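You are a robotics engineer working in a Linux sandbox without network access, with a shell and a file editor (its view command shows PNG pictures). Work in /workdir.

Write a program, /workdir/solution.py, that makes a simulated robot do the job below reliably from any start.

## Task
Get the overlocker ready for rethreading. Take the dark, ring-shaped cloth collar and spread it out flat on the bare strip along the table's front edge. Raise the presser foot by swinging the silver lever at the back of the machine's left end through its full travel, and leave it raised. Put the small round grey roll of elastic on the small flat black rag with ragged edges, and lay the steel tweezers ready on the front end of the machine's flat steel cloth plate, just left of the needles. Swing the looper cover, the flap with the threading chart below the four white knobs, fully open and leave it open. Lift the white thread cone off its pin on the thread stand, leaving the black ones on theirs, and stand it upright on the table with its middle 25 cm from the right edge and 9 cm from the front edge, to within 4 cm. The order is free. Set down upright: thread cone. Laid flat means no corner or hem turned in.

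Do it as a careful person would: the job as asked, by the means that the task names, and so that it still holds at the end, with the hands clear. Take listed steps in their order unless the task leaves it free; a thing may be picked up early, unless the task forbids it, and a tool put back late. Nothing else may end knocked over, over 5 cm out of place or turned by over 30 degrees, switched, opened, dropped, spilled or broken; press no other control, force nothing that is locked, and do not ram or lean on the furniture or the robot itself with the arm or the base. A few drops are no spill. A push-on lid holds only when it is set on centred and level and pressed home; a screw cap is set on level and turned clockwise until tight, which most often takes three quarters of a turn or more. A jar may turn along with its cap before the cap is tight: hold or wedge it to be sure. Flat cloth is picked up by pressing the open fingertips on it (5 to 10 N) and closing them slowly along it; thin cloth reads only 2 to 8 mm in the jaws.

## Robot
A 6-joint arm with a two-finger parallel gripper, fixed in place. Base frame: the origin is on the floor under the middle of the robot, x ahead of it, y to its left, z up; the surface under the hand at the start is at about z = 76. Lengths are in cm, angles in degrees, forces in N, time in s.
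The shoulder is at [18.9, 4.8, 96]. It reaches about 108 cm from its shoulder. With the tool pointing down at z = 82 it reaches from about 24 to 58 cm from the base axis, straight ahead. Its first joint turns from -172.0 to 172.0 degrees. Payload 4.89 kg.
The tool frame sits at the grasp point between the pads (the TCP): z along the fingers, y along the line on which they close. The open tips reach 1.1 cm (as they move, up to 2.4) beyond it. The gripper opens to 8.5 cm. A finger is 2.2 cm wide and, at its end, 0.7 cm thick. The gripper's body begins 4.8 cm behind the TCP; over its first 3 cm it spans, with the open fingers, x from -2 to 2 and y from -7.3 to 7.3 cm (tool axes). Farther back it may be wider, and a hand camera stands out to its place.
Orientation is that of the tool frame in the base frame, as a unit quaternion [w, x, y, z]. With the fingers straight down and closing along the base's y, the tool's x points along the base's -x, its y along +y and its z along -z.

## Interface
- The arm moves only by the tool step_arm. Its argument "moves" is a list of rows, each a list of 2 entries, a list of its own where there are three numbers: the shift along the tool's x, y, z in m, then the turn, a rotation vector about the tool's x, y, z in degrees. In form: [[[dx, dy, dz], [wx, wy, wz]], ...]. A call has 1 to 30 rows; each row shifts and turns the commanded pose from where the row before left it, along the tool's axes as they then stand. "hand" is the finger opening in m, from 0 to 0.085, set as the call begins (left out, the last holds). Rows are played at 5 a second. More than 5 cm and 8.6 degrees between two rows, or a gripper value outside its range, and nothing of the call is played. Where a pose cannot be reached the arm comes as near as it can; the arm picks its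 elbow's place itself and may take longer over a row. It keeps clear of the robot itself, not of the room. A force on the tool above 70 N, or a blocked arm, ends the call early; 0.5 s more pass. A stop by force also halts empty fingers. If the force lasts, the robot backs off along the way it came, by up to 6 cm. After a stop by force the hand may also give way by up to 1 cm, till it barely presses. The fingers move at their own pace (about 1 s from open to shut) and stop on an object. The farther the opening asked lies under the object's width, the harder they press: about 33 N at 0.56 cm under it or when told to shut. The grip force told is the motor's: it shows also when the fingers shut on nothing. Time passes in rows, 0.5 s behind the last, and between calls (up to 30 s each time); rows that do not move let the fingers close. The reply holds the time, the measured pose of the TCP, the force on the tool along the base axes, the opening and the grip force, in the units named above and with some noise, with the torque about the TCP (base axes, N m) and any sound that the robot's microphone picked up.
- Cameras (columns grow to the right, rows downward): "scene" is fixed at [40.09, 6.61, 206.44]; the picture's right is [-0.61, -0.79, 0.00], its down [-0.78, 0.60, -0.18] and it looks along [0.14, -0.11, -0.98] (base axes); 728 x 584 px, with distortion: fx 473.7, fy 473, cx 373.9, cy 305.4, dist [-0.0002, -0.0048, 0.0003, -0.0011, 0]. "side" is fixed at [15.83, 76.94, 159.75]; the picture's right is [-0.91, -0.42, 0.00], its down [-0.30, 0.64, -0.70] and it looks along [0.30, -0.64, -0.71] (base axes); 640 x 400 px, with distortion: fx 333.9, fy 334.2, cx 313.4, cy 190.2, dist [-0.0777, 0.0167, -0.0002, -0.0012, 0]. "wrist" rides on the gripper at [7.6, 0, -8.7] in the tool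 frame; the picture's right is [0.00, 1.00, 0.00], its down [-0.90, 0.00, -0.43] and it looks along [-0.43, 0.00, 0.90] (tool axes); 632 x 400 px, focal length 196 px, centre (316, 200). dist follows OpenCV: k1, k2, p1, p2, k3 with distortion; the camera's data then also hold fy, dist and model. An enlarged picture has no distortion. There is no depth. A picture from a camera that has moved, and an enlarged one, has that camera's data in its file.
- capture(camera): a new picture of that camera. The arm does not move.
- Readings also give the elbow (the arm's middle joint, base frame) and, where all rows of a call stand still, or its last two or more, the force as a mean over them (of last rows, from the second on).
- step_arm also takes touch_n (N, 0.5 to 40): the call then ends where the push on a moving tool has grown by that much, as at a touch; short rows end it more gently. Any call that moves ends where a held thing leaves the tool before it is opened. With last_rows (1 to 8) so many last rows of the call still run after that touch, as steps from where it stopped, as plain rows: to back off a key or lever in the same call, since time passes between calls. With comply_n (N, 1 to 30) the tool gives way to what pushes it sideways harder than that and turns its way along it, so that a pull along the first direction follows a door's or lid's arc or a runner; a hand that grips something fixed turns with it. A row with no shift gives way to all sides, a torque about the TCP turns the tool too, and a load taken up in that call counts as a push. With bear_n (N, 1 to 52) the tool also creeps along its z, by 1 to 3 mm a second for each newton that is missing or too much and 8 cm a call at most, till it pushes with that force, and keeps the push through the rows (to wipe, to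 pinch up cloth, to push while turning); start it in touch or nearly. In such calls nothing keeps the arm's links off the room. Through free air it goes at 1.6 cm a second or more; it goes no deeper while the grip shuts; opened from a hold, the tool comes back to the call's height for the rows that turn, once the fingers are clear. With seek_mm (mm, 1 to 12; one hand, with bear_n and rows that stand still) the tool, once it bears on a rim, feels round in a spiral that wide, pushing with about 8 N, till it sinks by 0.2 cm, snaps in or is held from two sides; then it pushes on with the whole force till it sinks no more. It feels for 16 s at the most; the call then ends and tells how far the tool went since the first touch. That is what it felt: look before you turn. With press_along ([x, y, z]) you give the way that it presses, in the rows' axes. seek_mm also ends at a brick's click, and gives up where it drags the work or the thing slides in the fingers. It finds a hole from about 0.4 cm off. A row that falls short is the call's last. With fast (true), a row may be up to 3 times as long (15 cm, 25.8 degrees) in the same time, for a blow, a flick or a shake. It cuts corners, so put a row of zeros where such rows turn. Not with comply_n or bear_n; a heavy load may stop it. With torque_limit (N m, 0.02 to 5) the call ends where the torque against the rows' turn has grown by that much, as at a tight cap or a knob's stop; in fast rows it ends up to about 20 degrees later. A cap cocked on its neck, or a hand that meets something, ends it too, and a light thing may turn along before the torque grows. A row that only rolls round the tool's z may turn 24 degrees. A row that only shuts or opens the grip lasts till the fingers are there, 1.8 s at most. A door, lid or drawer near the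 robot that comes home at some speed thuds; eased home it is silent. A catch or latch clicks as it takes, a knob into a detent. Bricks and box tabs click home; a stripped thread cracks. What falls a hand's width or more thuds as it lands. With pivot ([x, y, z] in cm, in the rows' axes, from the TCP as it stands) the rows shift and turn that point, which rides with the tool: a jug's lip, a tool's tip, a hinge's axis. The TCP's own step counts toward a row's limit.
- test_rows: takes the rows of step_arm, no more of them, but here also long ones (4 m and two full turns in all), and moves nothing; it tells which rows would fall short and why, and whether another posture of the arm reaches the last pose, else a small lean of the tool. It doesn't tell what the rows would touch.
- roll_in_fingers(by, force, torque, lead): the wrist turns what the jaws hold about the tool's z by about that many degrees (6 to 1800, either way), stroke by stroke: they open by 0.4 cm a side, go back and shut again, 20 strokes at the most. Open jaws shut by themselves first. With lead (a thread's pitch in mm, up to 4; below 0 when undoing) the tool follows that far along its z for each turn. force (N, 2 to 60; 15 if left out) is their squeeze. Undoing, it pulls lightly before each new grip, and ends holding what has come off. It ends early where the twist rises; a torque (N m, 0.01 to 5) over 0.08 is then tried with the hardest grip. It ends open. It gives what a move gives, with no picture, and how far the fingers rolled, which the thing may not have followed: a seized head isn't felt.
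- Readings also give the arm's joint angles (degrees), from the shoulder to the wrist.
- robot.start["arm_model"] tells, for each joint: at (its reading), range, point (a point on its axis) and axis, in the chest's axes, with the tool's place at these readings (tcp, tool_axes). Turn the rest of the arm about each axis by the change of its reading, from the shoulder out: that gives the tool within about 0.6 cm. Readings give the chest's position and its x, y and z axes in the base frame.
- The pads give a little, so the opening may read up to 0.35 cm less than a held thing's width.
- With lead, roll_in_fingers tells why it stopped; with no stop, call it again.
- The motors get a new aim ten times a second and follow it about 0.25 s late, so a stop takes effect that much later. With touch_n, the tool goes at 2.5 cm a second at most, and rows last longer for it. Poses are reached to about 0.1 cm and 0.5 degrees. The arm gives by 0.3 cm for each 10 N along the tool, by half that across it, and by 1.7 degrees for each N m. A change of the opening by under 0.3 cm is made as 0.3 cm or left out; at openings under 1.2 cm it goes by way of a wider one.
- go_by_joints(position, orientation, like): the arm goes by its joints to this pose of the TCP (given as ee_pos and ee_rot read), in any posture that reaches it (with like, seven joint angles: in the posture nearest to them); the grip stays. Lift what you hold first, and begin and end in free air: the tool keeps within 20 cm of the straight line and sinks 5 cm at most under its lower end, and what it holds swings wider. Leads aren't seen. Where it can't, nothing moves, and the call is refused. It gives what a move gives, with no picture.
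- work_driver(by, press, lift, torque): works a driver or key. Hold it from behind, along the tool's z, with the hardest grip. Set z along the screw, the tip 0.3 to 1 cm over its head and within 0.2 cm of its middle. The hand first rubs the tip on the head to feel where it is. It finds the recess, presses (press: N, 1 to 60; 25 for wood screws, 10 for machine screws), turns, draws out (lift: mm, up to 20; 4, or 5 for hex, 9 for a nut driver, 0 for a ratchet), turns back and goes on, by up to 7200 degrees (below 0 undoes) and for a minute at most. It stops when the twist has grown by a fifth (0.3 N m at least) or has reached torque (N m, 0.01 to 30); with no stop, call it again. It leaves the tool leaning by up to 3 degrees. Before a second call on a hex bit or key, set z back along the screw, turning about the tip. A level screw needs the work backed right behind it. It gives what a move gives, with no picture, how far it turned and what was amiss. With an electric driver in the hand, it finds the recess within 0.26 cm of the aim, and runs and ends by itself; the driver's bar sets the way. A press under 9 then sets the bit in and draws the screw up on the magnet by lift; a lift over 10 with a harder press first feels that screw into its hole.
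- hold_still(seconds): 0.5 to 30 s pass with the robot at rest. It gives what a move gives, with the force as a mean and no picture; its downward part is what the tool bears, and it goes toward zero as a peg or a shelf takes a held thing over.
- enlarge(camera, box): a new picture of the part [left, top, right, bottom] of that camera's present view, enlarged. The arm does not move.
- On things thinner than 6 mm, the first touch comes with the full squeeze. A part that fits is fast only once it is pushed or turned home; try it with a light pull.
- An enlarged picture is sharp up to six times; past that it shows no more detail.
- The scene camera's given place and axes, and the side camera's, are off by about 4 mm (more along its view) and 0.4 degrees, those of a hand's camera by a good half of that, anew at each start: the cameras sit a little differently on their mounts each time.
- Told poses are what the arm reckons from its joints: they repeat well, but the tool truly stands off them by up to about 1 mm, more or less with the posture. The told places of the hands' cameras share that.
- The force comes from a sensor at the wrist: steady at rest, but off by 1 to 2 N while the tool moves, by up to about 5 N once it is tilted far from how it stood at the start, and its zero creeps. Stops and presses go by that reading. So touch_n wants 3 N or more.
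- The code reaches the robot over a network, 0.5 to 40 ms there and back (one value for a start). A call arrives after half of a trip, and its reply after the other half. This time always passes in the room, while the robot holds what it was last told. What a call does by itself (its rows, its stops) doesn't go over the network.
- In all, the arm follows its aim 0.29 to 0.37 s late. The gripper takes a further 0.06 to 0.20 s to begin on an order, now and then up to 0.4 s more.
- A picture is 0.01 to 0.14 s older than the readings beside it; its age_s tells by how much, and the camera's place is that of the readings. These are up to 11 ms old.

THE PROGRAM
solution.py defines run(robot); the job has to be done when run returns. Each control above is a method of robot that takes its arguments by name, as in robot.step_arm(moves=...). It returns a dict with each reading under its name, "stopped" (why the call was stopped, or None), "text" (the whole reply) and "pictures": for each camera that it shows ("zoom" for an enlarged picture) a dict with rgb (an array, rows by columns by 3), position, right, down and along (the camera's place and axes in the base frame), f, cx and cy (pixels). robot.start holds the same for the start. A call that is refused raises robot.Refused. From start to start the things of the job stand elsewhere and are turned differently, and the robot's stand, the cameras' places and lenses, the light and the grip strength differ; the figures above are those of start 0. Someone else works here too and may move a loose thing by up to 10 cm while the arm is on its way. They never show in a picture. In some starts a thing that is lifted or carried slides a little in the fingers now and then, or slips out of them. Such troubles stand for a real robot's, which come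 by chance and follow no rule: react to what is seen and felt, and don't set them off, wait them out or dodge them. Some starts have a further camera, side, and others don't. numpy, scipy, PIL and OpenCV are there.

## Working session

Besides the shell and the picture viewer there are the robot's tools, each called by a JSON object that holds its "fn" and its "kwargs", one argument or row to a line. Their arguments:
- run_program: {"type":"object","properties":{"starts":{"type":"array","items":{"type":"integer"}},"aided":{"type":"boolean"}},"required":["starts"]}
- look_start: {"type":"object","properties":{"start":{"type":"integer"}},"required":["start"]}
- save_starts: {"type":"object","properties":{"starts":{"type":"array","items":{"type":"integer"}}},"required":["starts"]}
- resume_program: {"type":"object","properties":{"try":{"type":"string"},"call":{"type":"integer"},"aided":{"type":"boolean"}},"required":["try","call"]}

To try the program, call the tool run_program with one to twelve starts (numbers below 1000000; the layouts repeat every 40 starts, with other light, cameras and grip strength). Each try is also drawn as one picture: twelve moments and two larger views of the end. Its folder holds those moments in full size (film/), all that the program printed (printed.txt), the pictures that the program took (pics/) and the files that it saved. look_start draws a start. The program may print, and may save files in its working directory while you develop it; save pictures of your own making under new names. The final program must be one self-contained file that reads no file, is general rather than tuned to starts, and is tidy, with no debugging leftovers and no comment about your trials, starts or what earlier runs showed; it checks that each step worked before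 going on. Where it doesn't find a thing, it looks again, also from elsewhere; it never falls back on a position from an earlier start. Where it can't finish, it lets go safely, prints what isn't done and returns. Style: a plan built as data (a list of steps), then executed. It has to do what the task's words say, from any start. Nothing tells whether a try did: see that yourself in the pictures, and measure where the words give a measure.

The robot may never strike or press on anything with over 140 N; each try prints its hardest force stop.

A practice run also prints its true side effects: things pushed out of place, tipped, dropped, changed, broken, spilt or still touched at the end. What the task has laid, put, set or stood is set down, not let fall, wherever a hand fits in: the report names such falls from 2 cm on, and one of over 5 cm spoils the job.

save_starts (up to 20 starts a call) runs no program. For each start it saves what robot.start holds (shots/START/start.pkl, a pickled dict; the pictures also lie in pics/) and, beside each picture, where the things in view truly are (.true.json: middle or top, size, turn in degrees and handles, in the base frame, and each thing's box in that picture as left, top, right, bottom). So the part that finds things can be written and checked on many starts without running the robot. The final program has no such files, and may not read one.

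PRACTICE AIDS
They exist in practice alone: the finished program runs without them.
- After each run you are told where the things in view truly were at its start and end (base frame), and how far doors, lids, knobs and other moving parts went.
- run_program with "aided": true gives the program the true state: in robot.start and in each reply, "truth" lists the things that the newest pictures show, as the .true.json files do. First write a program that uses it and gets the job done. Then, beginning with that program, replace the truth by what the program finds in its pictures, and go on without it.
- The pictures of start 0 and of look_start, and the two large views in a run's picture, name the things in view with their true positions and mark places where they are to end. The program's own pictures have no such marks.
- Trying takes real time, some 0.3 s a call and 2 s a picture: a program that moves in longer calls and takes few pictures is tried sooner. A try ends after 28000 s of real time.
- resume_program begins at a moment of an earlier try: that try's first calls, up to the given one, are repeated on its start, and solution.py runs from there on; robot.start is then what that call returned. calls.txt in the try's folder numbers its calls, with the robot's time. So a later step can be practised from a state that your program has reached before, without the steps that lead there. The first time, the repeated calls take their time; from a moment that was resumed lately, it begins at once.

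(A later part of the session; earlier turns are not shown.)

View /workdir/dev/m.png

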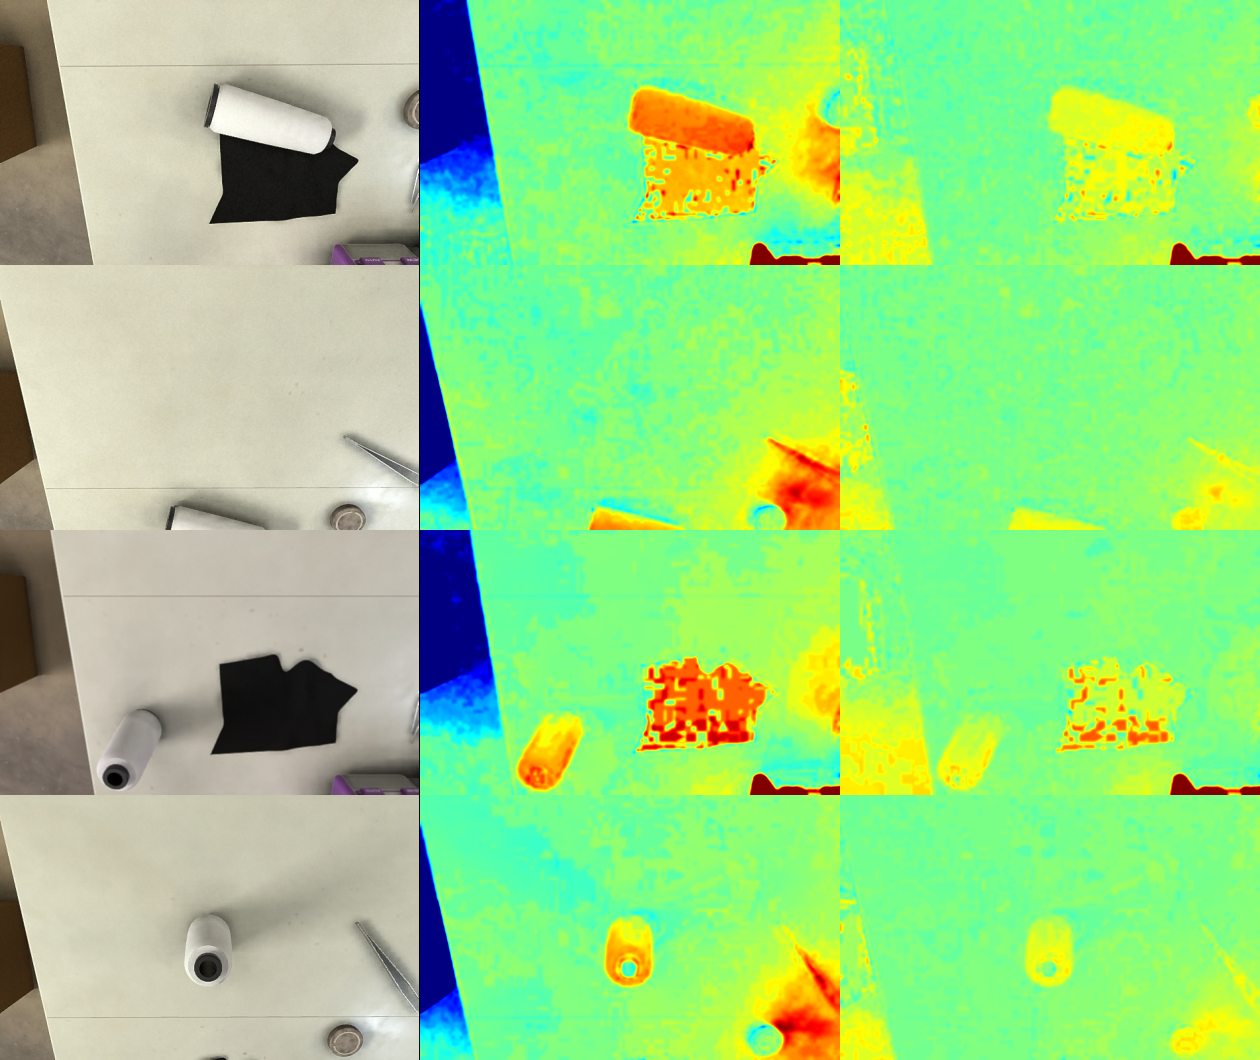

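```bash
cd /workdir; ls; wc -l dev/src/*; cat dev/build.sh; cat dev/src/10_head.py
```

```text
dev
pics
runs
shots
solution.py
start0
  169 dev/src/10_head.py
  355 dev/src/20_view.py
  194 dev/src/30_hand.py
  590 dev/src/40_job.py
 1308 total
#!/bin/bash
cd /workdir/dev; cat src/*.py "$@" > /workdir/solution.py; python -c "import ast;ast.parse(open('/workdir/solution.py').read())"; python -m pyflakes /workdir/solution.py 2>/dev/null | head
"""Gets an overlocker ready for rethreading.

Lengths are in cm and angles in degrees. The work frame stands on the table top under the middle of the
machine's row of knobs: x points into the table, y to the left and z up.
"""
from collections import Counter, namedtuple

import cv2
import numpy as np
from scipy import ndimage, optimize
from scipy.spatial.transform import Rotation

TABLE_HEIGHT, TABLE_WIDTH = 76.0, 122.0
UP = np.array([0.0, 0.0, 1.0])

# The gripper and its camera, in the tool frame.
CAMERA_PLACE = np.array([7.6, 0.0, -8.7])
CAMERA_AXES = np.array([[0.0, 1.0, 0.0], [-0.9015, 0.0, -0.4327], [-0.4327, 0.0, 0.9015]])
FULL_OPENING, WRIST_LENGTH = 8.5, 24.0
CRUISE_HEIGHT = 20.0

# The arm's first axis in the base frame, and how far from it the downward hand works.
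ARM_AXIS, NEAREST, FARTHEST = np.array([6.0, 0.0, 0.0]), 29.0, 80.0

# The build of the machine, in the work frame.
KNOB_HEIGHT, KNOB_PITCH = 17.65, 3.2
PLATE_HEIGHT, PLATE_FRONT, PLATE_MIDDLE = 6.5, -2.2, np.array([2.3, 18.0, 6.5])
LEVER_PIVOT, LEVER_TRAVEL = np.array([19.4, 15.7, 19.0]), 40.0
COVER_HINGE, COVER_TRAVEL = np.array([2.7, -2.1, 1.7]), 80.0

# The sizes of the loose things.
ROLL_RADIUS, ROLL_HEIGHT = 2.0, 1.2
TWEEZERS_LENGTH, TWEEZERS_HEIGHT = 13.7, 0.8
CONE_RADIUS, CONE_GRIP, PIN_HEIGHT = 2.05, 8.0, 14.7

# The flat collar: its area without and with the hole, and its outlines. The first point of the hem is its one sharp
# corner; x points to the narrow end of the ring and y to its bowed side.
COLLAR_AREA, COLLAR_SPREAD = 137.0, 173.0
COLLAR_HEM = np.array([[-10.0, -4.1], [-2.7, -4.8], [3.0, -5.8], [5.0, -5.2], [6.4, -3.2], [6.8, 1.7], [6.0, 5.2],
                       [4.5, 6.7], [1.5, 7.3], [-1.5, 6.6], [-7.9, 3.7], [-9.7, 0.0]])
COLLAR_HOLE = np.array([[-4.4, -1.6], [2.3, -2.8], [3.5, -2.0], [4.1, 0.8], [3.5, 2.3], [1.3, 2.7], [-3.3, 1.5],
                        [-4.4, 0.0]])

# Places on the table, from its front right corner.
CONE_GOAL, COLLAR_GOAL, STRIP_DEPTH = np.array([9.0, 25.0, 0.0]), np.array([13.5, 93.0, 0.0]), 27.0


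class Trouble(Exception):
    """An attempt at a step went wrong."""


class Knock(Trouble):
    """The arm ran into something."""


# ---------------------------------------------------------------------------------------------- geometry

def vec(*values):
    return np.array(values, float)


def unit(v):
    return np.asarray(v, float) / np.linalg.norm(v)


def heading(azimuth):
    """The level unit vector (or vectors) of an azimuth."""
    a = np.radians(azimuth)
    return np.stack([np.cos(a), np.sin(a), np.zeros_like(a)], -1)


def azimuth_of(v):
    return float(np.degrees(np.arctan2(v[1], v[0])))


def turn_about(axis, angle):
    return Rotation.from_rotvec(unit(axis) * np.radians(angle)).as_matrix()


def tool_axes(z, x):
    z = unit(z)
    x = unit(x - z * (x @ z))
    return np.c_[x, np.cross(z, x), z]


def lean(azimuth, tilt):
    """The fingers tilted from straight down toward an azimuth, closing level, with the camera behind them."""
    ahead, t = heading(azimuth), np.radians(tilt)
    return tool_axes(ahead * np.sin(t) - UP * np.cos(t), -ahead * np.cos(t) - UP * np.sin(t))


def upright(closing):
    """The fingers straight down, closing along a level direction, with the least turn of the wrist."""
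    return lean((azimuth_of(closing) + 180) % 180 - 90, 0)


def tip_reach(opening):
    """How far the fingertips stand beyond the grasp point."""
    return float(np.interp(opening, [0, 2, 3.5, 5, 7, 8.5], [2.4, 2.38, 2.3, 2.1, 1.65, 1.1]))


def room_for_hand(points):
    """How far the upright hand, low over points of the table, could still go toward the machine."""
    return np.interp(points[..., 1], [-24, -18, -12, 4, 8], [3, -0.5, -5.3, -5.3, -9]) - points[..., 0]


def is_open_table(points):
    """Whether points lie in front of the machine or beside it."""
    return room_for_hand(points) > -7


def grid(centre, half_x, half_y, step, z):
    """Points of a level rectangle, indexed by x and then by y."""
    x, y = np.meshgrid(np.arange(-half_x, half_x + step / 2, step), np.arange(-half_y, half_y + step / 2, step),
                       indexing="ij")
    return np.dstack([x + centre[0], y + centre[1], np.full(x.shape, float(z))])


def disc(diameter):
    return cv2.getStructuringElement(cv2.MORPH_ELLIPSE, (int(diameter) | 1,) * 2)


def smoothed(loop, width):
    return ndimage.gaussian_filter1d(loop, width, axis=0, mode="wrap")


def resampled(loop, step):
    """A closed line through some points, as points an even step apart."""
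    loop = np.vstack([loop, loop[:1]])
    run = np.append(0, np.cumsum(np.linalg.norm(np.diff(loop, axis=0), axis=1)))
    return np.column_stack([np.interp(np.arange(0, run[-1], step), run, values) for values in loop.T])


def outward_normals(loop, width):
    tangents = np.roll(smoothed(loop, width), -1, 0) - np.roll(smoothed(loop, width), 1, 0)
    normals = np.cross(tangents, UP) / (np.linalg.norm(tangents, axis=1, keepdims=True) + 1e-9)
    return normals * np.sign(np.sum(normals * (loop - loop.mean(0))))


def peak(score):
    return np.unravel_index(np.nanargmax(score), score.shape)


def polish(score, start, steps):
    """The arguments near a start for which a score is highest, and that score."""
    simplex = np.asarray(start, float) + np.vstack([np.zeros(len(steps)), np.diag(steps)])
    best = optimize.minimize(lambda v: -score(v), simplex[0], method="Nelder-Mead",
                             options=dict(initial_simplex=simplex, xatol=0.01, fatol=1e-4))
    return best.x, -best.fun


class Frame:
    """A level frame, given in the robot's base frame."""

    def __init__(self, origin, azimuth=0.0):
        self.origin, self.azimuth, self.axes = np.asarray(origin, float), azimuth, turn_about(UP, azimuth)

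    def from_base(self, point):
        return (np.asarray(point, float) - self.origin) @ self.axes

    def to_base(self, point):
        return self.axes @ point + self.origin

    def child(self, origin, azimuth):
        return Frame(self.to_base(origin), self.azimuth + azimuth)


DOWN = lean(0, 0)
```

```bash
cd /workdir; cat dev/src/20_view.py
```

```text
# ---------------------------------------------------------------------------------------------- pictures

class View:
    """A picture with its camera's place and axes in a frame."""

    def __init__(self, picture, frame, offset=(0.0, 0.0, 0.0), lowest=np.inf):
        axes = np.array([picture["right"], picture["down"], picture["along"]], float)
        self.eye = frame.from_base(np.asarray(picture["position"], float) + np.asarray(offset) @ axes)
        self.axes = axes @ frame.axes
        self.focal = vec(picture["f"], picture.get("fy", picture["f"]))
        self.centre = vec(picture["cx"], picture["cy"])
        self.distortion = picture.get("dist")
        self.lowest = lowest
        self.rgb = np.asarray(picture["rgb"], np.float32)
        self.tone = np.log(self.rgb.mean(2) + 10)

    def sample(self, points, image=None):
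        """What the picture (its log brightness by default) shows at points; NaN where they are out of view."""
        local = (np.asarray(points, float) - self.eye) @ self.axes.T
        depth = np.maximum(local[..., 2], 1e-3)
        x, y = local[..., 0] / depth, local[..., 1] / depth
        hidden = ~(y <= self.lowest)
        if self.distortion is not None:
            k1, k2, p1, p2, k3 = self.distortion
            r = x * x + y * y
            gain = 1 + k1 * r + k2 * r * r + k3 * r ** 3
            hidden |= r > 2
            x, y = (x * gain + 2 * p1 * x * y + p2 * (r + 2 * x * x),
                    y * gain + p1 * (r + 2 * y * y) + 2 * p2 * x * y)
        u, v = (np.where(hidden, -9, c + f * w) for c, f, w in zip(self.centre, self.focal, (x, y)))
        image = self.tone if image is None else image
        return ndimage.map_coordinates(image, [v.ravel(), u.ravel()], order=1, cval=np.nan).reshape(u.shape)

    def ray(self, u, v):
        return unit(np.append((vec(u, v) - self.centre) / self.focal, 1) @ self.axes)

    def at_height(self, u, v, z):
        ray = self.ray(u, v)
        return self.eye + ray * (z - self.eye[2]) / ray[2]


def crossing(eyes, rays):
    """The point nearest to some rays."""
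    across = [np.eye(3) - np.outer(ray, ray) for ray in rays]
    return np.linalg.solve(sum(across), sum(m @ eye for m, eye in zip(across, eyes)))


def camera_offset(picture):
    """How far the wrist camera stands off its told place (right, down, along), from the open fingertips."""
    gap_depth, edge_depth, edge_slope = 12.3, 11.7, 0.158
    xs, ys = np.arange(-0.5, 0.5, 0.001), np.arange(0.02, 0.36, 0.001)
    u, v = np.meshgrid(picture["cx"] + picture["f"] * xs, picture["cy"] + picture["f"] * ys)
    grey = ndimage.map_coordinates(picture["rgb"].mean(2), [v, u], order=1, mode="nearest")
    dark = cv2.morphologyEx((grey < 0.65 * np.median(grey[:100])).astype(np.uint8), cv2.MORPH_OPEN, np.ones((15, 15)))
    inner, top = [], []
    for side in (1, -1):
        finger = dark[:, ::side][:, :300]
        row = np.argmax(finger.sum(1) > 30)
        columns = np.flatnonzero(finger[row:row + 140].sum(0) > 10)
        if not len(columns):
            return None
        inner.append(xs[::side][columns[-1]])
        top.append(ys[row])
    depth = FULL_OPENING / (inner[1] - inner[0])
    along = gap_depth - depth
    offset = vec(-np.mean(inner) * depth, edge_slope * edge_depth - np.mean(top) * (edge_depth - along), along)
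    return offset if abs(top[0] - top[1]) < 0.015 and np.all(np.abs(offset) < [1.0, 1.0, 1.8]) else None


def find_table(view):
    """The table's azimuth and the distances of its front and right edge in a view; None for an edge not seen."""
    step = 0.25
    points = grid((30, -10), 80, 120, step, 0)
    tone = cv2.GaussianBlur(view.sample(points, np.log(view.rgb.min(2) + 8)), (0, 0), 1.2)
    gx, gy = (np.nan_to_num(g) / step for g in np.gradient(tone))
    strength = np.hypot(gx, gy)
    edge = strength > 0.15
    points, weight, facing = points[edge], np.minimum(strength[edge], 0.5), np.degrees(np.arctan2(gy, gx))[edge]
    bins = np.arange(-130, 130, 0.1)
    places = bins[:-1] + 0.05

    def longest_edge(azimuth, allowed, among=True):
        chosen = (np.cos(np.radians(facing - azimuth)) > 0.97) & among
        lengths = np.histogram(points[chosen] @ heading(azimuth), bins, weights=weight[chosen])[0]
        lengths = ndimage.gaussian_filter1d(lengths, 3) * allowed * step * step / 0.05
        return lengths.max(), azimuth, places[lengths.argmax()]

    near = (places > 8) & (places < 45)
    azimuth = max(longest_edge(a, near) for a in np.arange(-80.0, 80.0))[1]
    length, azimuth, front = max(longest_edge(azimuth + a, near) for a in np.arange(-1, 1, 0.05))
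    depth = points @ heading(azimuth) - front
    side_length, _, right = longest_edge(azimuth + 90, places < -10, (depth > 1) & (depth < 45))
    return azimuth, front if length > 30 else None, right if side_length > 18 else None


def find_knobs(view):
    """The rays to the brass dots of the four knobs, from right to left, or None."""
    rgb = cv2.GaussianBlur(view.rgb, (0, 0), 1.0)
    warmth = np.log((rgb[..., 0] + 10) / (rgb[..., 2] + 10))
    warmth = cv2.morphologyEx(warmth, cv2.MORPH_TOPHAT, disc(25))
    count, _, stats, centres = cv2.connectedComponentsWithStats((warmth > 0.3).astype(np.uint8))
    pixels = [centres[i] for i in range(1, count) if 12 < stats[i, 4] < 400 and stats[i, 2:4].max() < 28]
    places = np.array([view.at_height(*pixel, KNOB_HEIGHT) for pixel in pixels])
    rows = []
    for first in places:
        for last in places:
            if last[1] - first[1] > 7 and abs(np.linalg.norm(last - first) - 3 * KNOB_PITCH) < 0.8:
                misses = np.linalg.norm(np.linspace(first, last, 4)[:, None] - places, axis=2)
                rows.append((misses.min(1).max(), tuple(misses.argmin(1))))
    if not rows or min(rows)[0] > 0.25:
        return None
    return [view.ray(*pixels[i]) for i in min(rows)[1]]


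def dark_patches(view, points, level=0.45):
    """Masks of the dark patches among a grid of points, the largest first."""
    grey = view.sample(points, view.rgb.mean(2))
    if np.isnan(grey).all():
        return []
    labels, count = ndimage.label(grey < level * np.nanpercentile(grey, 75))
    sizes = np.bincount(labels.ravel())[1:]
    return [labels == i + 1 for i in np.argsort(-sizes)[:min(count, 6)]]


def is_cut_off(mask, view, points):
    """Whether a patch runs out of the grid or out of the view."""
    seen = ndimage.binary_erosion(~np.isnan(view.sample(points)), iterations=2)
    return bool((mask & ~seen).any())


def find_rag(view, centre, half):
    """The middle of a small black patch that lies free on the table, or None."""
    step = 0.2
    points = grid(centre, half, 1.5 * half, step, 0.2)
    for mask in dark_patches(view, points):
        whole = ndimage.binary_fill_holes(cv2.morphologyEx(mask.astype(np.uint8), cv2.MORPH_CLOSE, disc(5)))
        inside = ndimage.distance_transform_edt(whole) * step
        solid = (whole.sum() - mask.sum()) * step ** 2 < 22
        if 60 < whole.sum() * step ** 2 < 220 and inside.max() > 3 and solid and not is_cut_off(mask, view, points):
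            return points[inside > 0.8 * inside.max()].mean(0) * [1, 1, 0]
    return None


def find_roll(view, centre, half, floor=0.0):
    """The place of the roll, known by its rim and the pale ring on its top, or None."""
    spokes = heading(np.arange(0.0, 360.0, 15.0))

    def likeness(places):
        hub, ring, top, beyond = (view.sample(places[..., None, :] + spokes * r) for r in (1.15, 1.5, 1.82, 2.5))
        pale = np.clip(ring - np.maximum(hub, top), -0.1, 0.12) / 0.12
        rim = np.clip(np.abs(beyond - top), 0, 0.25) / 0.25
        return np.nan_to_num(pale * rim, nan=-0.3).mean(-1)

    points = grid(centre, half, 1.5 * half, 0.15, floor + ROLL_HEIGHT)
    guess = points[peak(likeness(points) * is_open_table(points))]
    place, score = polish(lambda v: likeness(vec(*v, guess[2])), guess[:2], [0.1, 0.1])
    return vec(*place, floor) if score > 0.4 else None


def fit_tweezers(marks, points, step, azimuths):
    """How well the tweezers' shape fits what stands out on a grid of points, and their x, y and azimuth then."""
    size, length = len(marks), round(TWEEZERS_LENGTH / step)
    guesses = []
    for azimuth in azimuths:
        spin = cv2.getRotationMatrix2D((size // 2, size // 2), -azimuth, 1)
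        band = cv2.blur(cv2.warpAffine(marks.astype(np.float32), spin, (size, size)), (7, 1))
        ridge = band - np.minimum(np.roll(band, 13, 1), np.roll(band, -13, 1))
        part = cv2.blur(ridge, (1, length // 5))
        parts = np.array([np.roll(part, k * (length // 5), 0) for k in range(-3, 4)])
        score = (parts[1:-1].mean(0) + parts[1:-1].min(0) - np.abs(parts[0]) / 2 - np.abs(parts[-1]) / 2) / 2
        i, j = peak(score)
        column, row = cv2.invertAffineTransform(spin) @ vec(j, i, 1)
        guesses.append((score[i, j], points[0, 0, 0] + row * step, points[0, 0, 1] + column * step, azimuth))

    stations = np.linspace(-0.485, 0.485, 40)[:, None] * TWEEZERS_LENGTH
    spread = np.interp(stations, [-6.85, -3.0, 5.4], [0.52, 0.55, 0.1])

    def likeness(pose):
        middle, along, across = vec(*pose[:2], 0), heading(pose[2]), heading(pose[2] + 90)

        def marked(ahead, aside):
            index = (middle + ahead * along + aside * across - points[0, 0])[:, :2] / step
            return ndimage.map_coordinates(marks, index.T, order=1)

        blades = np.mean([marked(stations, side * spread + nudge) for side in (1, -1) for nudge in (-0.1, 0.1)])
        flanks = np.mean([marked(stations, side * (spread + 0.6)) for side in (1, -1)])
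        ends = np.mean([marked(stations[k] * np.linspace(1.04, 1.2, 8)[:, None], side * spread[k])
                        for k in (0, -1) for side in (1, -1)])
        return blades - 0.6 * flanks - 0.25 * ends

    ridge_score, x, y, azimuth = max(guesses)
    fits = [polish(likeness, [x, y, azimuth + flip], [0.3, 0.3, 2]) for flip in (0, 180)]
    return max((ridge_score + score, *pose) for pose, score in fits)


def find_tweezers(view, centre, half, floor=0.0, azimuths=np.arange(0.0, 180.0, 2.0)):
    """The middle of the tweezers and the direction from there to their heel, or None.

    They show dark, but on the table a blade that lies flat may also glare in the lamp's light.
    """
    step = 0.1
    points = grid(centre, 1.5 * half, 1.5 * half, step, floor + TWEEZERS_HEIGHT / 2)
    tone = view.sample(points)
    seen = ~np.isnan(tone) & (is_open_table(points) | (floor > 0))
    tone = cv2.GaussianBlur(tone[tuple(ndimage.distance_transform_edt(~seen, return_indices=True)[1])], (0, 0), 0.7)
    dark = np.clip(cv2.morphologyEx(tone, cv2.MORPH_BLACKHAT, disc(2.2 / step)) - 0.04, 0, 0.25) / 0.25
    glare = np.clip(tone - cv2.medianBlur((40 * tone).astype(np.uint8), 25) / 40 - 0.05, 0, 0.08) / 0.08
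    looks = [dark] if floor else [dark, np.maximum(dark, glare)]
    score, x, y, azimuth = max(fit_tweezers(marks * seen, points, step, azimuths) for marks in looks)
    return (vec(x, y, floor), heading(azimuth)) if score > 0.75 else None


def cone_likeness(view, feet, axis=UP):
    """How well a pale cone with a black foot ring fits a view, for places of its foot."""
    feet = np.asarray(feet, float)[..., None, :]
    toward = view.eye - feet
    toward = toward - (toward @ axis)[..., None] * axis
    toward /= np.linalg.norm(toward, axis=-1, keepdims=True)
    aside = np.cross(axis, toward)

    def tone(height, radius, angles):
        a = np.radians(angles)[:, None]
        return view.sample(feet + axis * height + radius * (toward * np.cos(a) + aside * np.sin(a)))

    def contrast(bright, dark):
        return np.nan_to_num(np.clip(bright - dark, -0.3, 0.9) / 0.9).mean(-1)

    front, sides = np.linspace(-65, 65, 7), vec(-90, 90)
    ring = tone(0.3, CONE_RADIUS, front)
    body = np.min([tone(h, 2.1, front / 2) for h in (2.5, 4.0, 5.5)], axis=0)
    return (contrast(tone(1.0, 2.2, front), ring) + contrast(tone(-0.35, CONE_RADIUS, front), ring)
            + contrast(tone(0.2, CONE_RADIUS + 0.3, sides), tone(0.25, CONE_RADIUS, sides * 0.75))
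            + contrast(body, ring)) / 4


def find_cone(views, centre, half, heights):
    """The foot of the upright pale cone as seen in some views, or None."""
    def likeness(feet):
        return np.min([cone_likeness(view, feet) for view in views], axis=0)

    feet = np.array([grid(centre, half, half, 0.3, z) for z in heights])
    foot, score = polish(lambda v: np.mean([cone_likeness(view, v) for view in views]), feet[peak(likeness(feet))],
                         [0.2, 0.2, 0.1])
    return foot if likeness(foot) > 0.6 else None


def clutter(view, points):
    """How much there is to see, other than bare table, at some points."""
    middle = points.reshape(-1, 3).mean(0)
    bare = np.nanpercentile(view.sample(grid(middle, 4, 4, 0.2, 0)), 75)
    return float(np.nan_to_num(np.clip(bare - view.sample(points) - 0.15, 0, 0.3) / 0.3, nan=0.5).mean())


def finger_marks(place, closing, opening):
    """Points of the table that the two fingertips would come down on."""
    aside, out = np.meshgrid(np.linspace(-1.4, 1.4, 15), np.linspace(0, 1.0, 6) + opening / 2)
    return np.array([place + side * out[..., None] * closing + aside[..., None] * np.cross(UP, closing)
                     for side in (1, -1)])


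def find_draped_band(view):
    """Where a band of dark cloth crosses the front end of the cloth plate, or None."""
    step = 0.05
    points = grid((PLATE_FRONT + 0.9, PLATE_MIDDLE[1] - 0.5), 0.2, 6.5, step, PLATE_HEIGHT + 0.1)
    grey = view.sample(points, view.rgb.mean(2)).mean(0)
    labels, count = ndimage.label(grey < 0.5 * np.nanpercentile(grey, 75))
    for label in range(1, count + 1):
        band = points[len(points) // 2, labels == label]
        if len(band) * step > 1.2:
            return band[min(len(band) // 2, round(1.5 / step))]
    return None


def fit_flat_collar(mask, points):
    """How well the collar's flat shape can be laid on a mask, and its origin and axes then, mirrored if face down."""
    def features(image):
        gx, gy = np.gradient(cv2.GaussianBlur(image, (0, 0), 1.2))
        return np.dstack([0.16 * image, gx, gy])

    step, border, half = 3 * Collar.STEP, 20, 40
    padded = np.pad(mask.astype(np.float32), 3 * border)
    seen = features(cv2.resize(padded, None, fx=1 / 3, fy=1 / 3, interpolation=cv2.INTER_AREA))
    fits = []
    for axes in (turn_about(UP, azimuth) * [1, face, 1] for face in (1, -1) for azimuth in range(0, 360, 6)):
        outlines = [np.round(16 * (line @ axes[1::-1, :2].T / step + half)) for line in (COLLAR_HEM, COLLAR_HOLE)]
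        shape = np.zeros((2 * half + 1,) * 2, np.uint8)
        cv2.fillPoly(shape, [outline.astype(np.int32) for outline in outlines], 1, shift=4)
        score = cv2.matchTemplate(seen, features(shape.astype(np.float32)), cv2.TM_CCORR)
        origin = points[0, 0, :2] + (vec(*peak(score)) + half - border + 1 / 3) * step
        fits.append((float(score.max()), vec(*origin, 0), axes))
    return max(fits, key=lambda fit: fit[0])


class Collar:
    """The collar as seen from above, held against its flat shape."""
    STEP = 0.1

    def __init__(self, mask, points):
        whole = ndimage.binary_fill_holes(mask)
        self.area, self.spread = mask.sum() * self.STEP ** 2, whole.sum() * self.STEP ** 2
        self.middle = points[mask].mean(0) * [1, 1, 0]
        contour = max(cv2.findContours(whole.astype(np.uint8), cv2.RETR_EXTERNAL, cv2.CHAIN_APPROX_NONE)[0], key=len)
        self.rim = resampled(smoothed(points[contour[:, 0, 1], contour[:, 0, 0]] * [1, 1, 0], 2), self.STEP)
        self.normals = outward_normals(self.rim, 12)
        self.fit, self.origin, self.axes = fit_flat_collar(mask, points)
        hem = smoothed(resampled(COLLAR_HEM, 0.4), 2) @ self.axes[:, :2].T + self.origin

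        # The dent is where the rim falls shortest of the flat hem, the kink where it bends most sharply.
        bare = ndimage.map_coordinates(whole, (hem - points[0, 0])[:, :2].T / self.STEP, order=0) == 0
        gaps = np.linalg.norm(hem[:, None] - self.rim, axis=2).min(1) * bare
        worst = smoothed(gaps, 2).argmax()
        self.dent, self.flaw_normal = gaps[worst], outward_normals(hem, 3)[worst]
        offsets = self.rim - hem[worst]
        aside = np.linalg.norm(np.cross(offsets, self.flaw_normal), axis=1)
        self.flaw_place = self.rim[(np.linalg.norm(offsets, axis=1) + aside).argmin()]
        bends = np.linalg.norm(self.rim - 2 * smoothed(self.rim, 7) + smoothed(self.rim, 10), axis=1)
        bends *= np.linalg.norm(self.rim - hem[0], axis=1) > 3
        self.kink = bends.max()
        if self.dent < 0.8 and self.kink > 0.05:
            self.flaw_place, self.flaw_normal = self.rim[bends.argmax()], self.normals[bends.argmax()]

    def unevenness(self):
        """Under 1 for a collar that lies flat with no corner or hem turned in."""
        return max((1 - self.area / COLLAR_AREA) / 0.028, (1 - self.spread / COLLAR_SPREAD) / 0.03,
                   self.dent / 0.75, self.kink / 0.052)

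    def hem_toward(self, direction, origin, preference=0.0):
        """The point of the rim that lies in a direction from an origin, and the way out of the cloth there."""
        outward = self.rim - origin
        outward /= np.linalg.norm(outward, axis=1, keepdims=True) + 1e-9
        best = np.argmax(outward @ direction + preference)
        return self.rim[best], unit(outward[best] + self.normals[best])


def find_collar(view, centre, half, table):
    """The dark cloth of the collar's size nearest to a place, and whether it runs out of the view; or None.

    Where it touches the dark beyond the table's edge or a cloth behind the strip, a narrower area parts it from them.
    """
    points = grid(centre, half, 1.3 * half, Collar.STEP, 0.4)
    depth, along, _ = np.moveaxis(table.from_base(points), -1, 0)
    found = []
    for margin, back in ((1.5, np.inf), (3.5, STRIP_DEPTH - 1)):
        within = (depth > margin) & (depth < back) & (along < TABLE_WIDTH - margin)
        for mask in dark_patches(view, np.where(within[..., None], points, np.nan)):
            thick = ndimage.distance_transform_edt(mask).max() * Collar.STEP > 1
            if thick and 25 < mask.sum() * Collar.STEP ** 2 < 1.15 * COLLAR_AREA:
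                cut_off = is_cut_off(mask, view, points)
                distance = np.linalg.norm(points[mask].mean(0) - centre)
                found.append((distance + 15 * cut_off + 2 * margin, mask, cut_off))
    if not found:
        return None
    _, mask, cut_off = min(found, key=lambda patch: patch[0])
    return Collar(mask, points), cut_off
```

```bash
cd /workdir; cat dev/src/30_hand.py
```

```text
# ---------------------------------------------------------------------------------------------- the hand

class Hand:
    """Moves the gripper through poses (place, axes) of a frame and takes pictures with its camera."""
    STILL = [[0, 0, 0], [0, 0, 0]]

    def __init__(self, robot):
        self.robot, self.reading = robot, robot.start
        self.frame = Frame(TABLE_HEIGHT * UP)
        self.camera_offset = np.zeros(3)
        self.loaded = False
        self.way_out = []

    @property
    def place(self):
        return self.frame.from_base(self.reading["ee_pos"])

    @property
    def axes(self):
        w, x, y, z = self.reading["ee_rot"]
        return self.frame.axes.T @ Rotation.from_quat([x, y, z, w]).as_matrix()

    @property
    def opening(self):
        return self.reading["opening"]

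    def reach_to(self, point):
        """The level distance of a point from the arm's first axis."""
        return np.linalg.norm((point - self.frame.from_base(ARM_AXIS))[..., :2], axis=-1)

    def outward(self, point):
        """The level direction from the arm's first axis to a point."""
        return unit((point - self.frame.from_base(ARM_AXIS)) * [1, 1, 0])

    def clear_of_body(self, point):
        """A point, moved outward as far as the downward hand must stay from the robot.

        To the left and high up that is farther, as the elbow then leans back toward the robot's body.
        """
        left = np.interp(azimuth_of(self.frame.to_base(point) - ARM_AXIS), [35, 50], [0, 1])
        nearest = NEAREST + left * np.interp(point[2], [7, 12, 20, 28], [0, 3.5, 8, 11.5])
        return point + max(0, nearest - self.reach_to(point)) * self.outward(point)

    def round_body(self, way):
        """A way whose long legs are bent outward where they would pass too near to the robot."""
        bent = []
        for (place, axes), (goal, goal_axes) in zip([(self.place, self.axes), *way], way):
            spin = Rotation.from_matrix(axes.T @ goal_axes).as_rotvec()
            for share in np.linspace(0, 1, int(np.linalg.norm(goal - place) / 4.5) + 1)[1:-1]:
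                point = place + share * (goal - place)
                if np.linalg.norm(self.clear_of_body(point) - point) > 0.7:
                    bent.append((self.clear_of_body(point), axes @ Rotation.from_rotvec(share * spin).as_matrix()))
            bent.append((goal, goal_axes))
        return bent

    def rows(self, way, step, turn=8.4):
        place, axes, rows = self.place, self.axes, []
        for goal, goal_axes in way:
            spin = Rotation.from_matrix(axes.T @ goal_axes).as_rotvec()
            count = int(np.ceil(max(np.linalg.norm(goal - place) / step, np.degrees(np.linalg.norm(spin)) / turn)))
            for _ in range(count):
                rows.append([(axes.T @ (goal - place) / count / 100).tolist(), np.degrees(spin / count).tolist()])
                axes = axes @ Rotation.from_rotvec(spin / count).as_matrix()
            place = goal
        return rows or [self.STILL]

    def can_reach(self, *way):
        return "would fall short" not in self.robot.test_rows(moves=self.rows(way, 15, 25)[:30])["text"]

    def play(self, rows, opening=None, **options):
        """Plays rows; returns whether they ended at a touch."""
        if opening is not None:
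            options["hand"] = opening / 100
        for first in range(0, len(rows), 30):
            self.reading = self.robot.step_arm(moves=rows[first:first + 30], **options)
            reason = self.reading["stopped"]
            if reason and "touch_n" in options and "as was asked" in reason:
                return True
            if reason:
                self.loaded &= "left the tool" not in reason
                raise (Knock if "passed its limit" in reason or "blocked" in reason else Trouble)(reason)
        return False

    def move(self, *way, step=4.9, opening=None):
        """Goes through free air."""
        self.play(self.rows(self.round_body(way), step), opening)
        if np.linalg.norm(self.place - way[-1][0]) > 1.5:
            raise Trouble("a pose was out of reach")

    def feel(self, *way, force=4.0, step=0.5):
        """Goes slowly until the push has grown by a force; returns whether it did."""
        return self.play(self.rows(way, step), touch_n=force)

    def shift(self, *offsets, step=2.0):
        self.move(*[(self.place + offset, self.axes) for offset in offsets], step=step)

    def lower(self, depth, force=4.0, step=0.3):
        return self.feel((self.place - depth * UP, self.axes), force=force, step=step)

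    def bearing(self, press):
        """The options of a call that bears straight down with a force."""
        return {"bear_n": press, "press_along": (-UP @ self.axes).tolist()} if press else {}

    def wait(self, rows=2, opening=None, press=None):
        """Stands still, for the fingers to move; with press, bearing down with that force."""
        self.play([self.STILL] * rows, opening, **self.bearing(press))

    def grip(self, thinnest, thickest, opening=0.0, press=None):
        self.wait(4, opening, press)
        if not thinnest < self.opening < thickest:
            raise Trouble(f"the fingers closed to {self.opening:.2f} cm, which is not the thing")
        self.loaded = True

    def release(self, opening, press=None):
        self.loaded = False
        self.wait(3, opening, press)

    def drag(self, start, shift, axes):
        """Rests the shut fingertips lightly on a point and draws them over the table."""
        at = start - tip_reach(0) * axes[:, 2]
        self.move((at + 1.8 * UP - 6 * axes[:, 2], axes), (at + 1.8 * UP, axes), opening=0)
        if not self.lower(2.8):
            raise Trouble("there was nothing under the fingers to drag")
        self.play(self.rows([(self.place + shift, axes)], 1.2), **self.bearing(3))
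        self.shift(4 * UP)

    def travel(self, *way, opening=None):
        """Goes to the first pose over the top of everything that is on the front of the table, then on."""
        if np.linalg.norm((way[0][0] - self.place)[:2]) > 12:
            ends = [(self.place, self.axes), way[0]]
            way = [(self.clear_of_body(np.maximum(p, [-np.inf, -np.inf, CRUISE_HEIGHT])), a) for p, a in ends] + [*way]
        self.move(*way, opening=opening)

    def carry_low(self, goal):
        """Carries a thing just over the table, keeping in front of the machine."""
        line = np.linspace(self.place, goal, 8)[1:]
        line[:-1, 0] -= np.maximum(0, 3 - room_for_hand(line[:-1]))
        self.move(*[(point, self.axes) for point in line])

    def enter(self, *way, opening=None):
        """Goes in close to the machine by a way that withdraw takes back."""
        self.way_out = list(way[::-1])
        self.travel(*way, opening=opening)

    def withdraw(self):
        way, self.way_out = self.way_out, []
        if way:
            self.move(*way)

    def let_go(self):
        """Sets down whatever is still held, opens a little and backs off to free air."""
        self.wait()
        if self.loaded and self.opening > 0.1:
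            self.lower(self.place[2] - 1.5, step=1.0)
        self.release(min(FULL_OPENING, self.opening + 2.5))
        for out in (0, 4, 8):
            raised = self.place + 2 * UP + out * self.outward(self.place)
            way = [(raised, self.axes), (raised - 7 * self.axes[:, 2], self.axes)]
            if self.can_reach(*way):
                self.feel(*way, force=15, step=1.0)
                break
        self.withdraw()

    def zoom(self, target, half, lowest=0.07):
        """An enlarged wrist picture of what lies within half (1.6 times that sideways) of a target."""
        x, y, depth = CAMERA_AXES @ ((target - self.place) @ self.axes - CAMERA_PLACE)
        u, v, size = 316 + 196 * x / depth, 200 + 196 * y / depth, 196 * half / depth
        box = np.clip([u - 1.58 * size, v - size, u + 1.58 * size, v + size], 0, [632, 400, 632, 400])
        picture = self.robot.enlarge(camera="wrist", box=[int(b) for b in box])["pictures"]["zoom"]
        return View(picture, self.frame, self.camera_offset, lowest)

    @staticmethod
    def viewpoint(target, distance, azimuth, elevation):
        """The pose from which the camera sees a target clear of the fingers."""
        axes = lean(azimuth, 80 - elevation)
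        sight = heading(azimuth) * np.cos(np.radians(elevation)) - UP * np.sin(np.radians(elevation))
        return target - distance * sight - axes @ CAMERA_PLACE, axes

    def look(self, target, half, distance, azimuth=0, elevation=80):
        self.travel(self.viewpoint(target, distance, azimuth, elevation))
        return self.zoom(target, half)

    def look_down(self, target, half):
        """Looks at a part of the table from above, keeping off the machine and within reach."""
        place, axes = self.viewpoint(target, 2.7 * half, 0, 80)
        place[0] = min(place[0], -11 if place[1] > -18 else -5)
        place = self.clear_of_body(place)
        while self.reach_to(place) > FARTHEST:
            place[1] += np.sign(self.frame.from_base(ARM_AXIS)[1] - place[1])
        eye = place + axes @ CAMERA_PLACE
        axes = lean(0, max(0, np.degrees(np.arctan2(target[0] - eye[0], eye[2])) - 10))
        self.travel((eye - axes @ CAMERA_PLACE, axes))
        return self.zoom(target, half)
```

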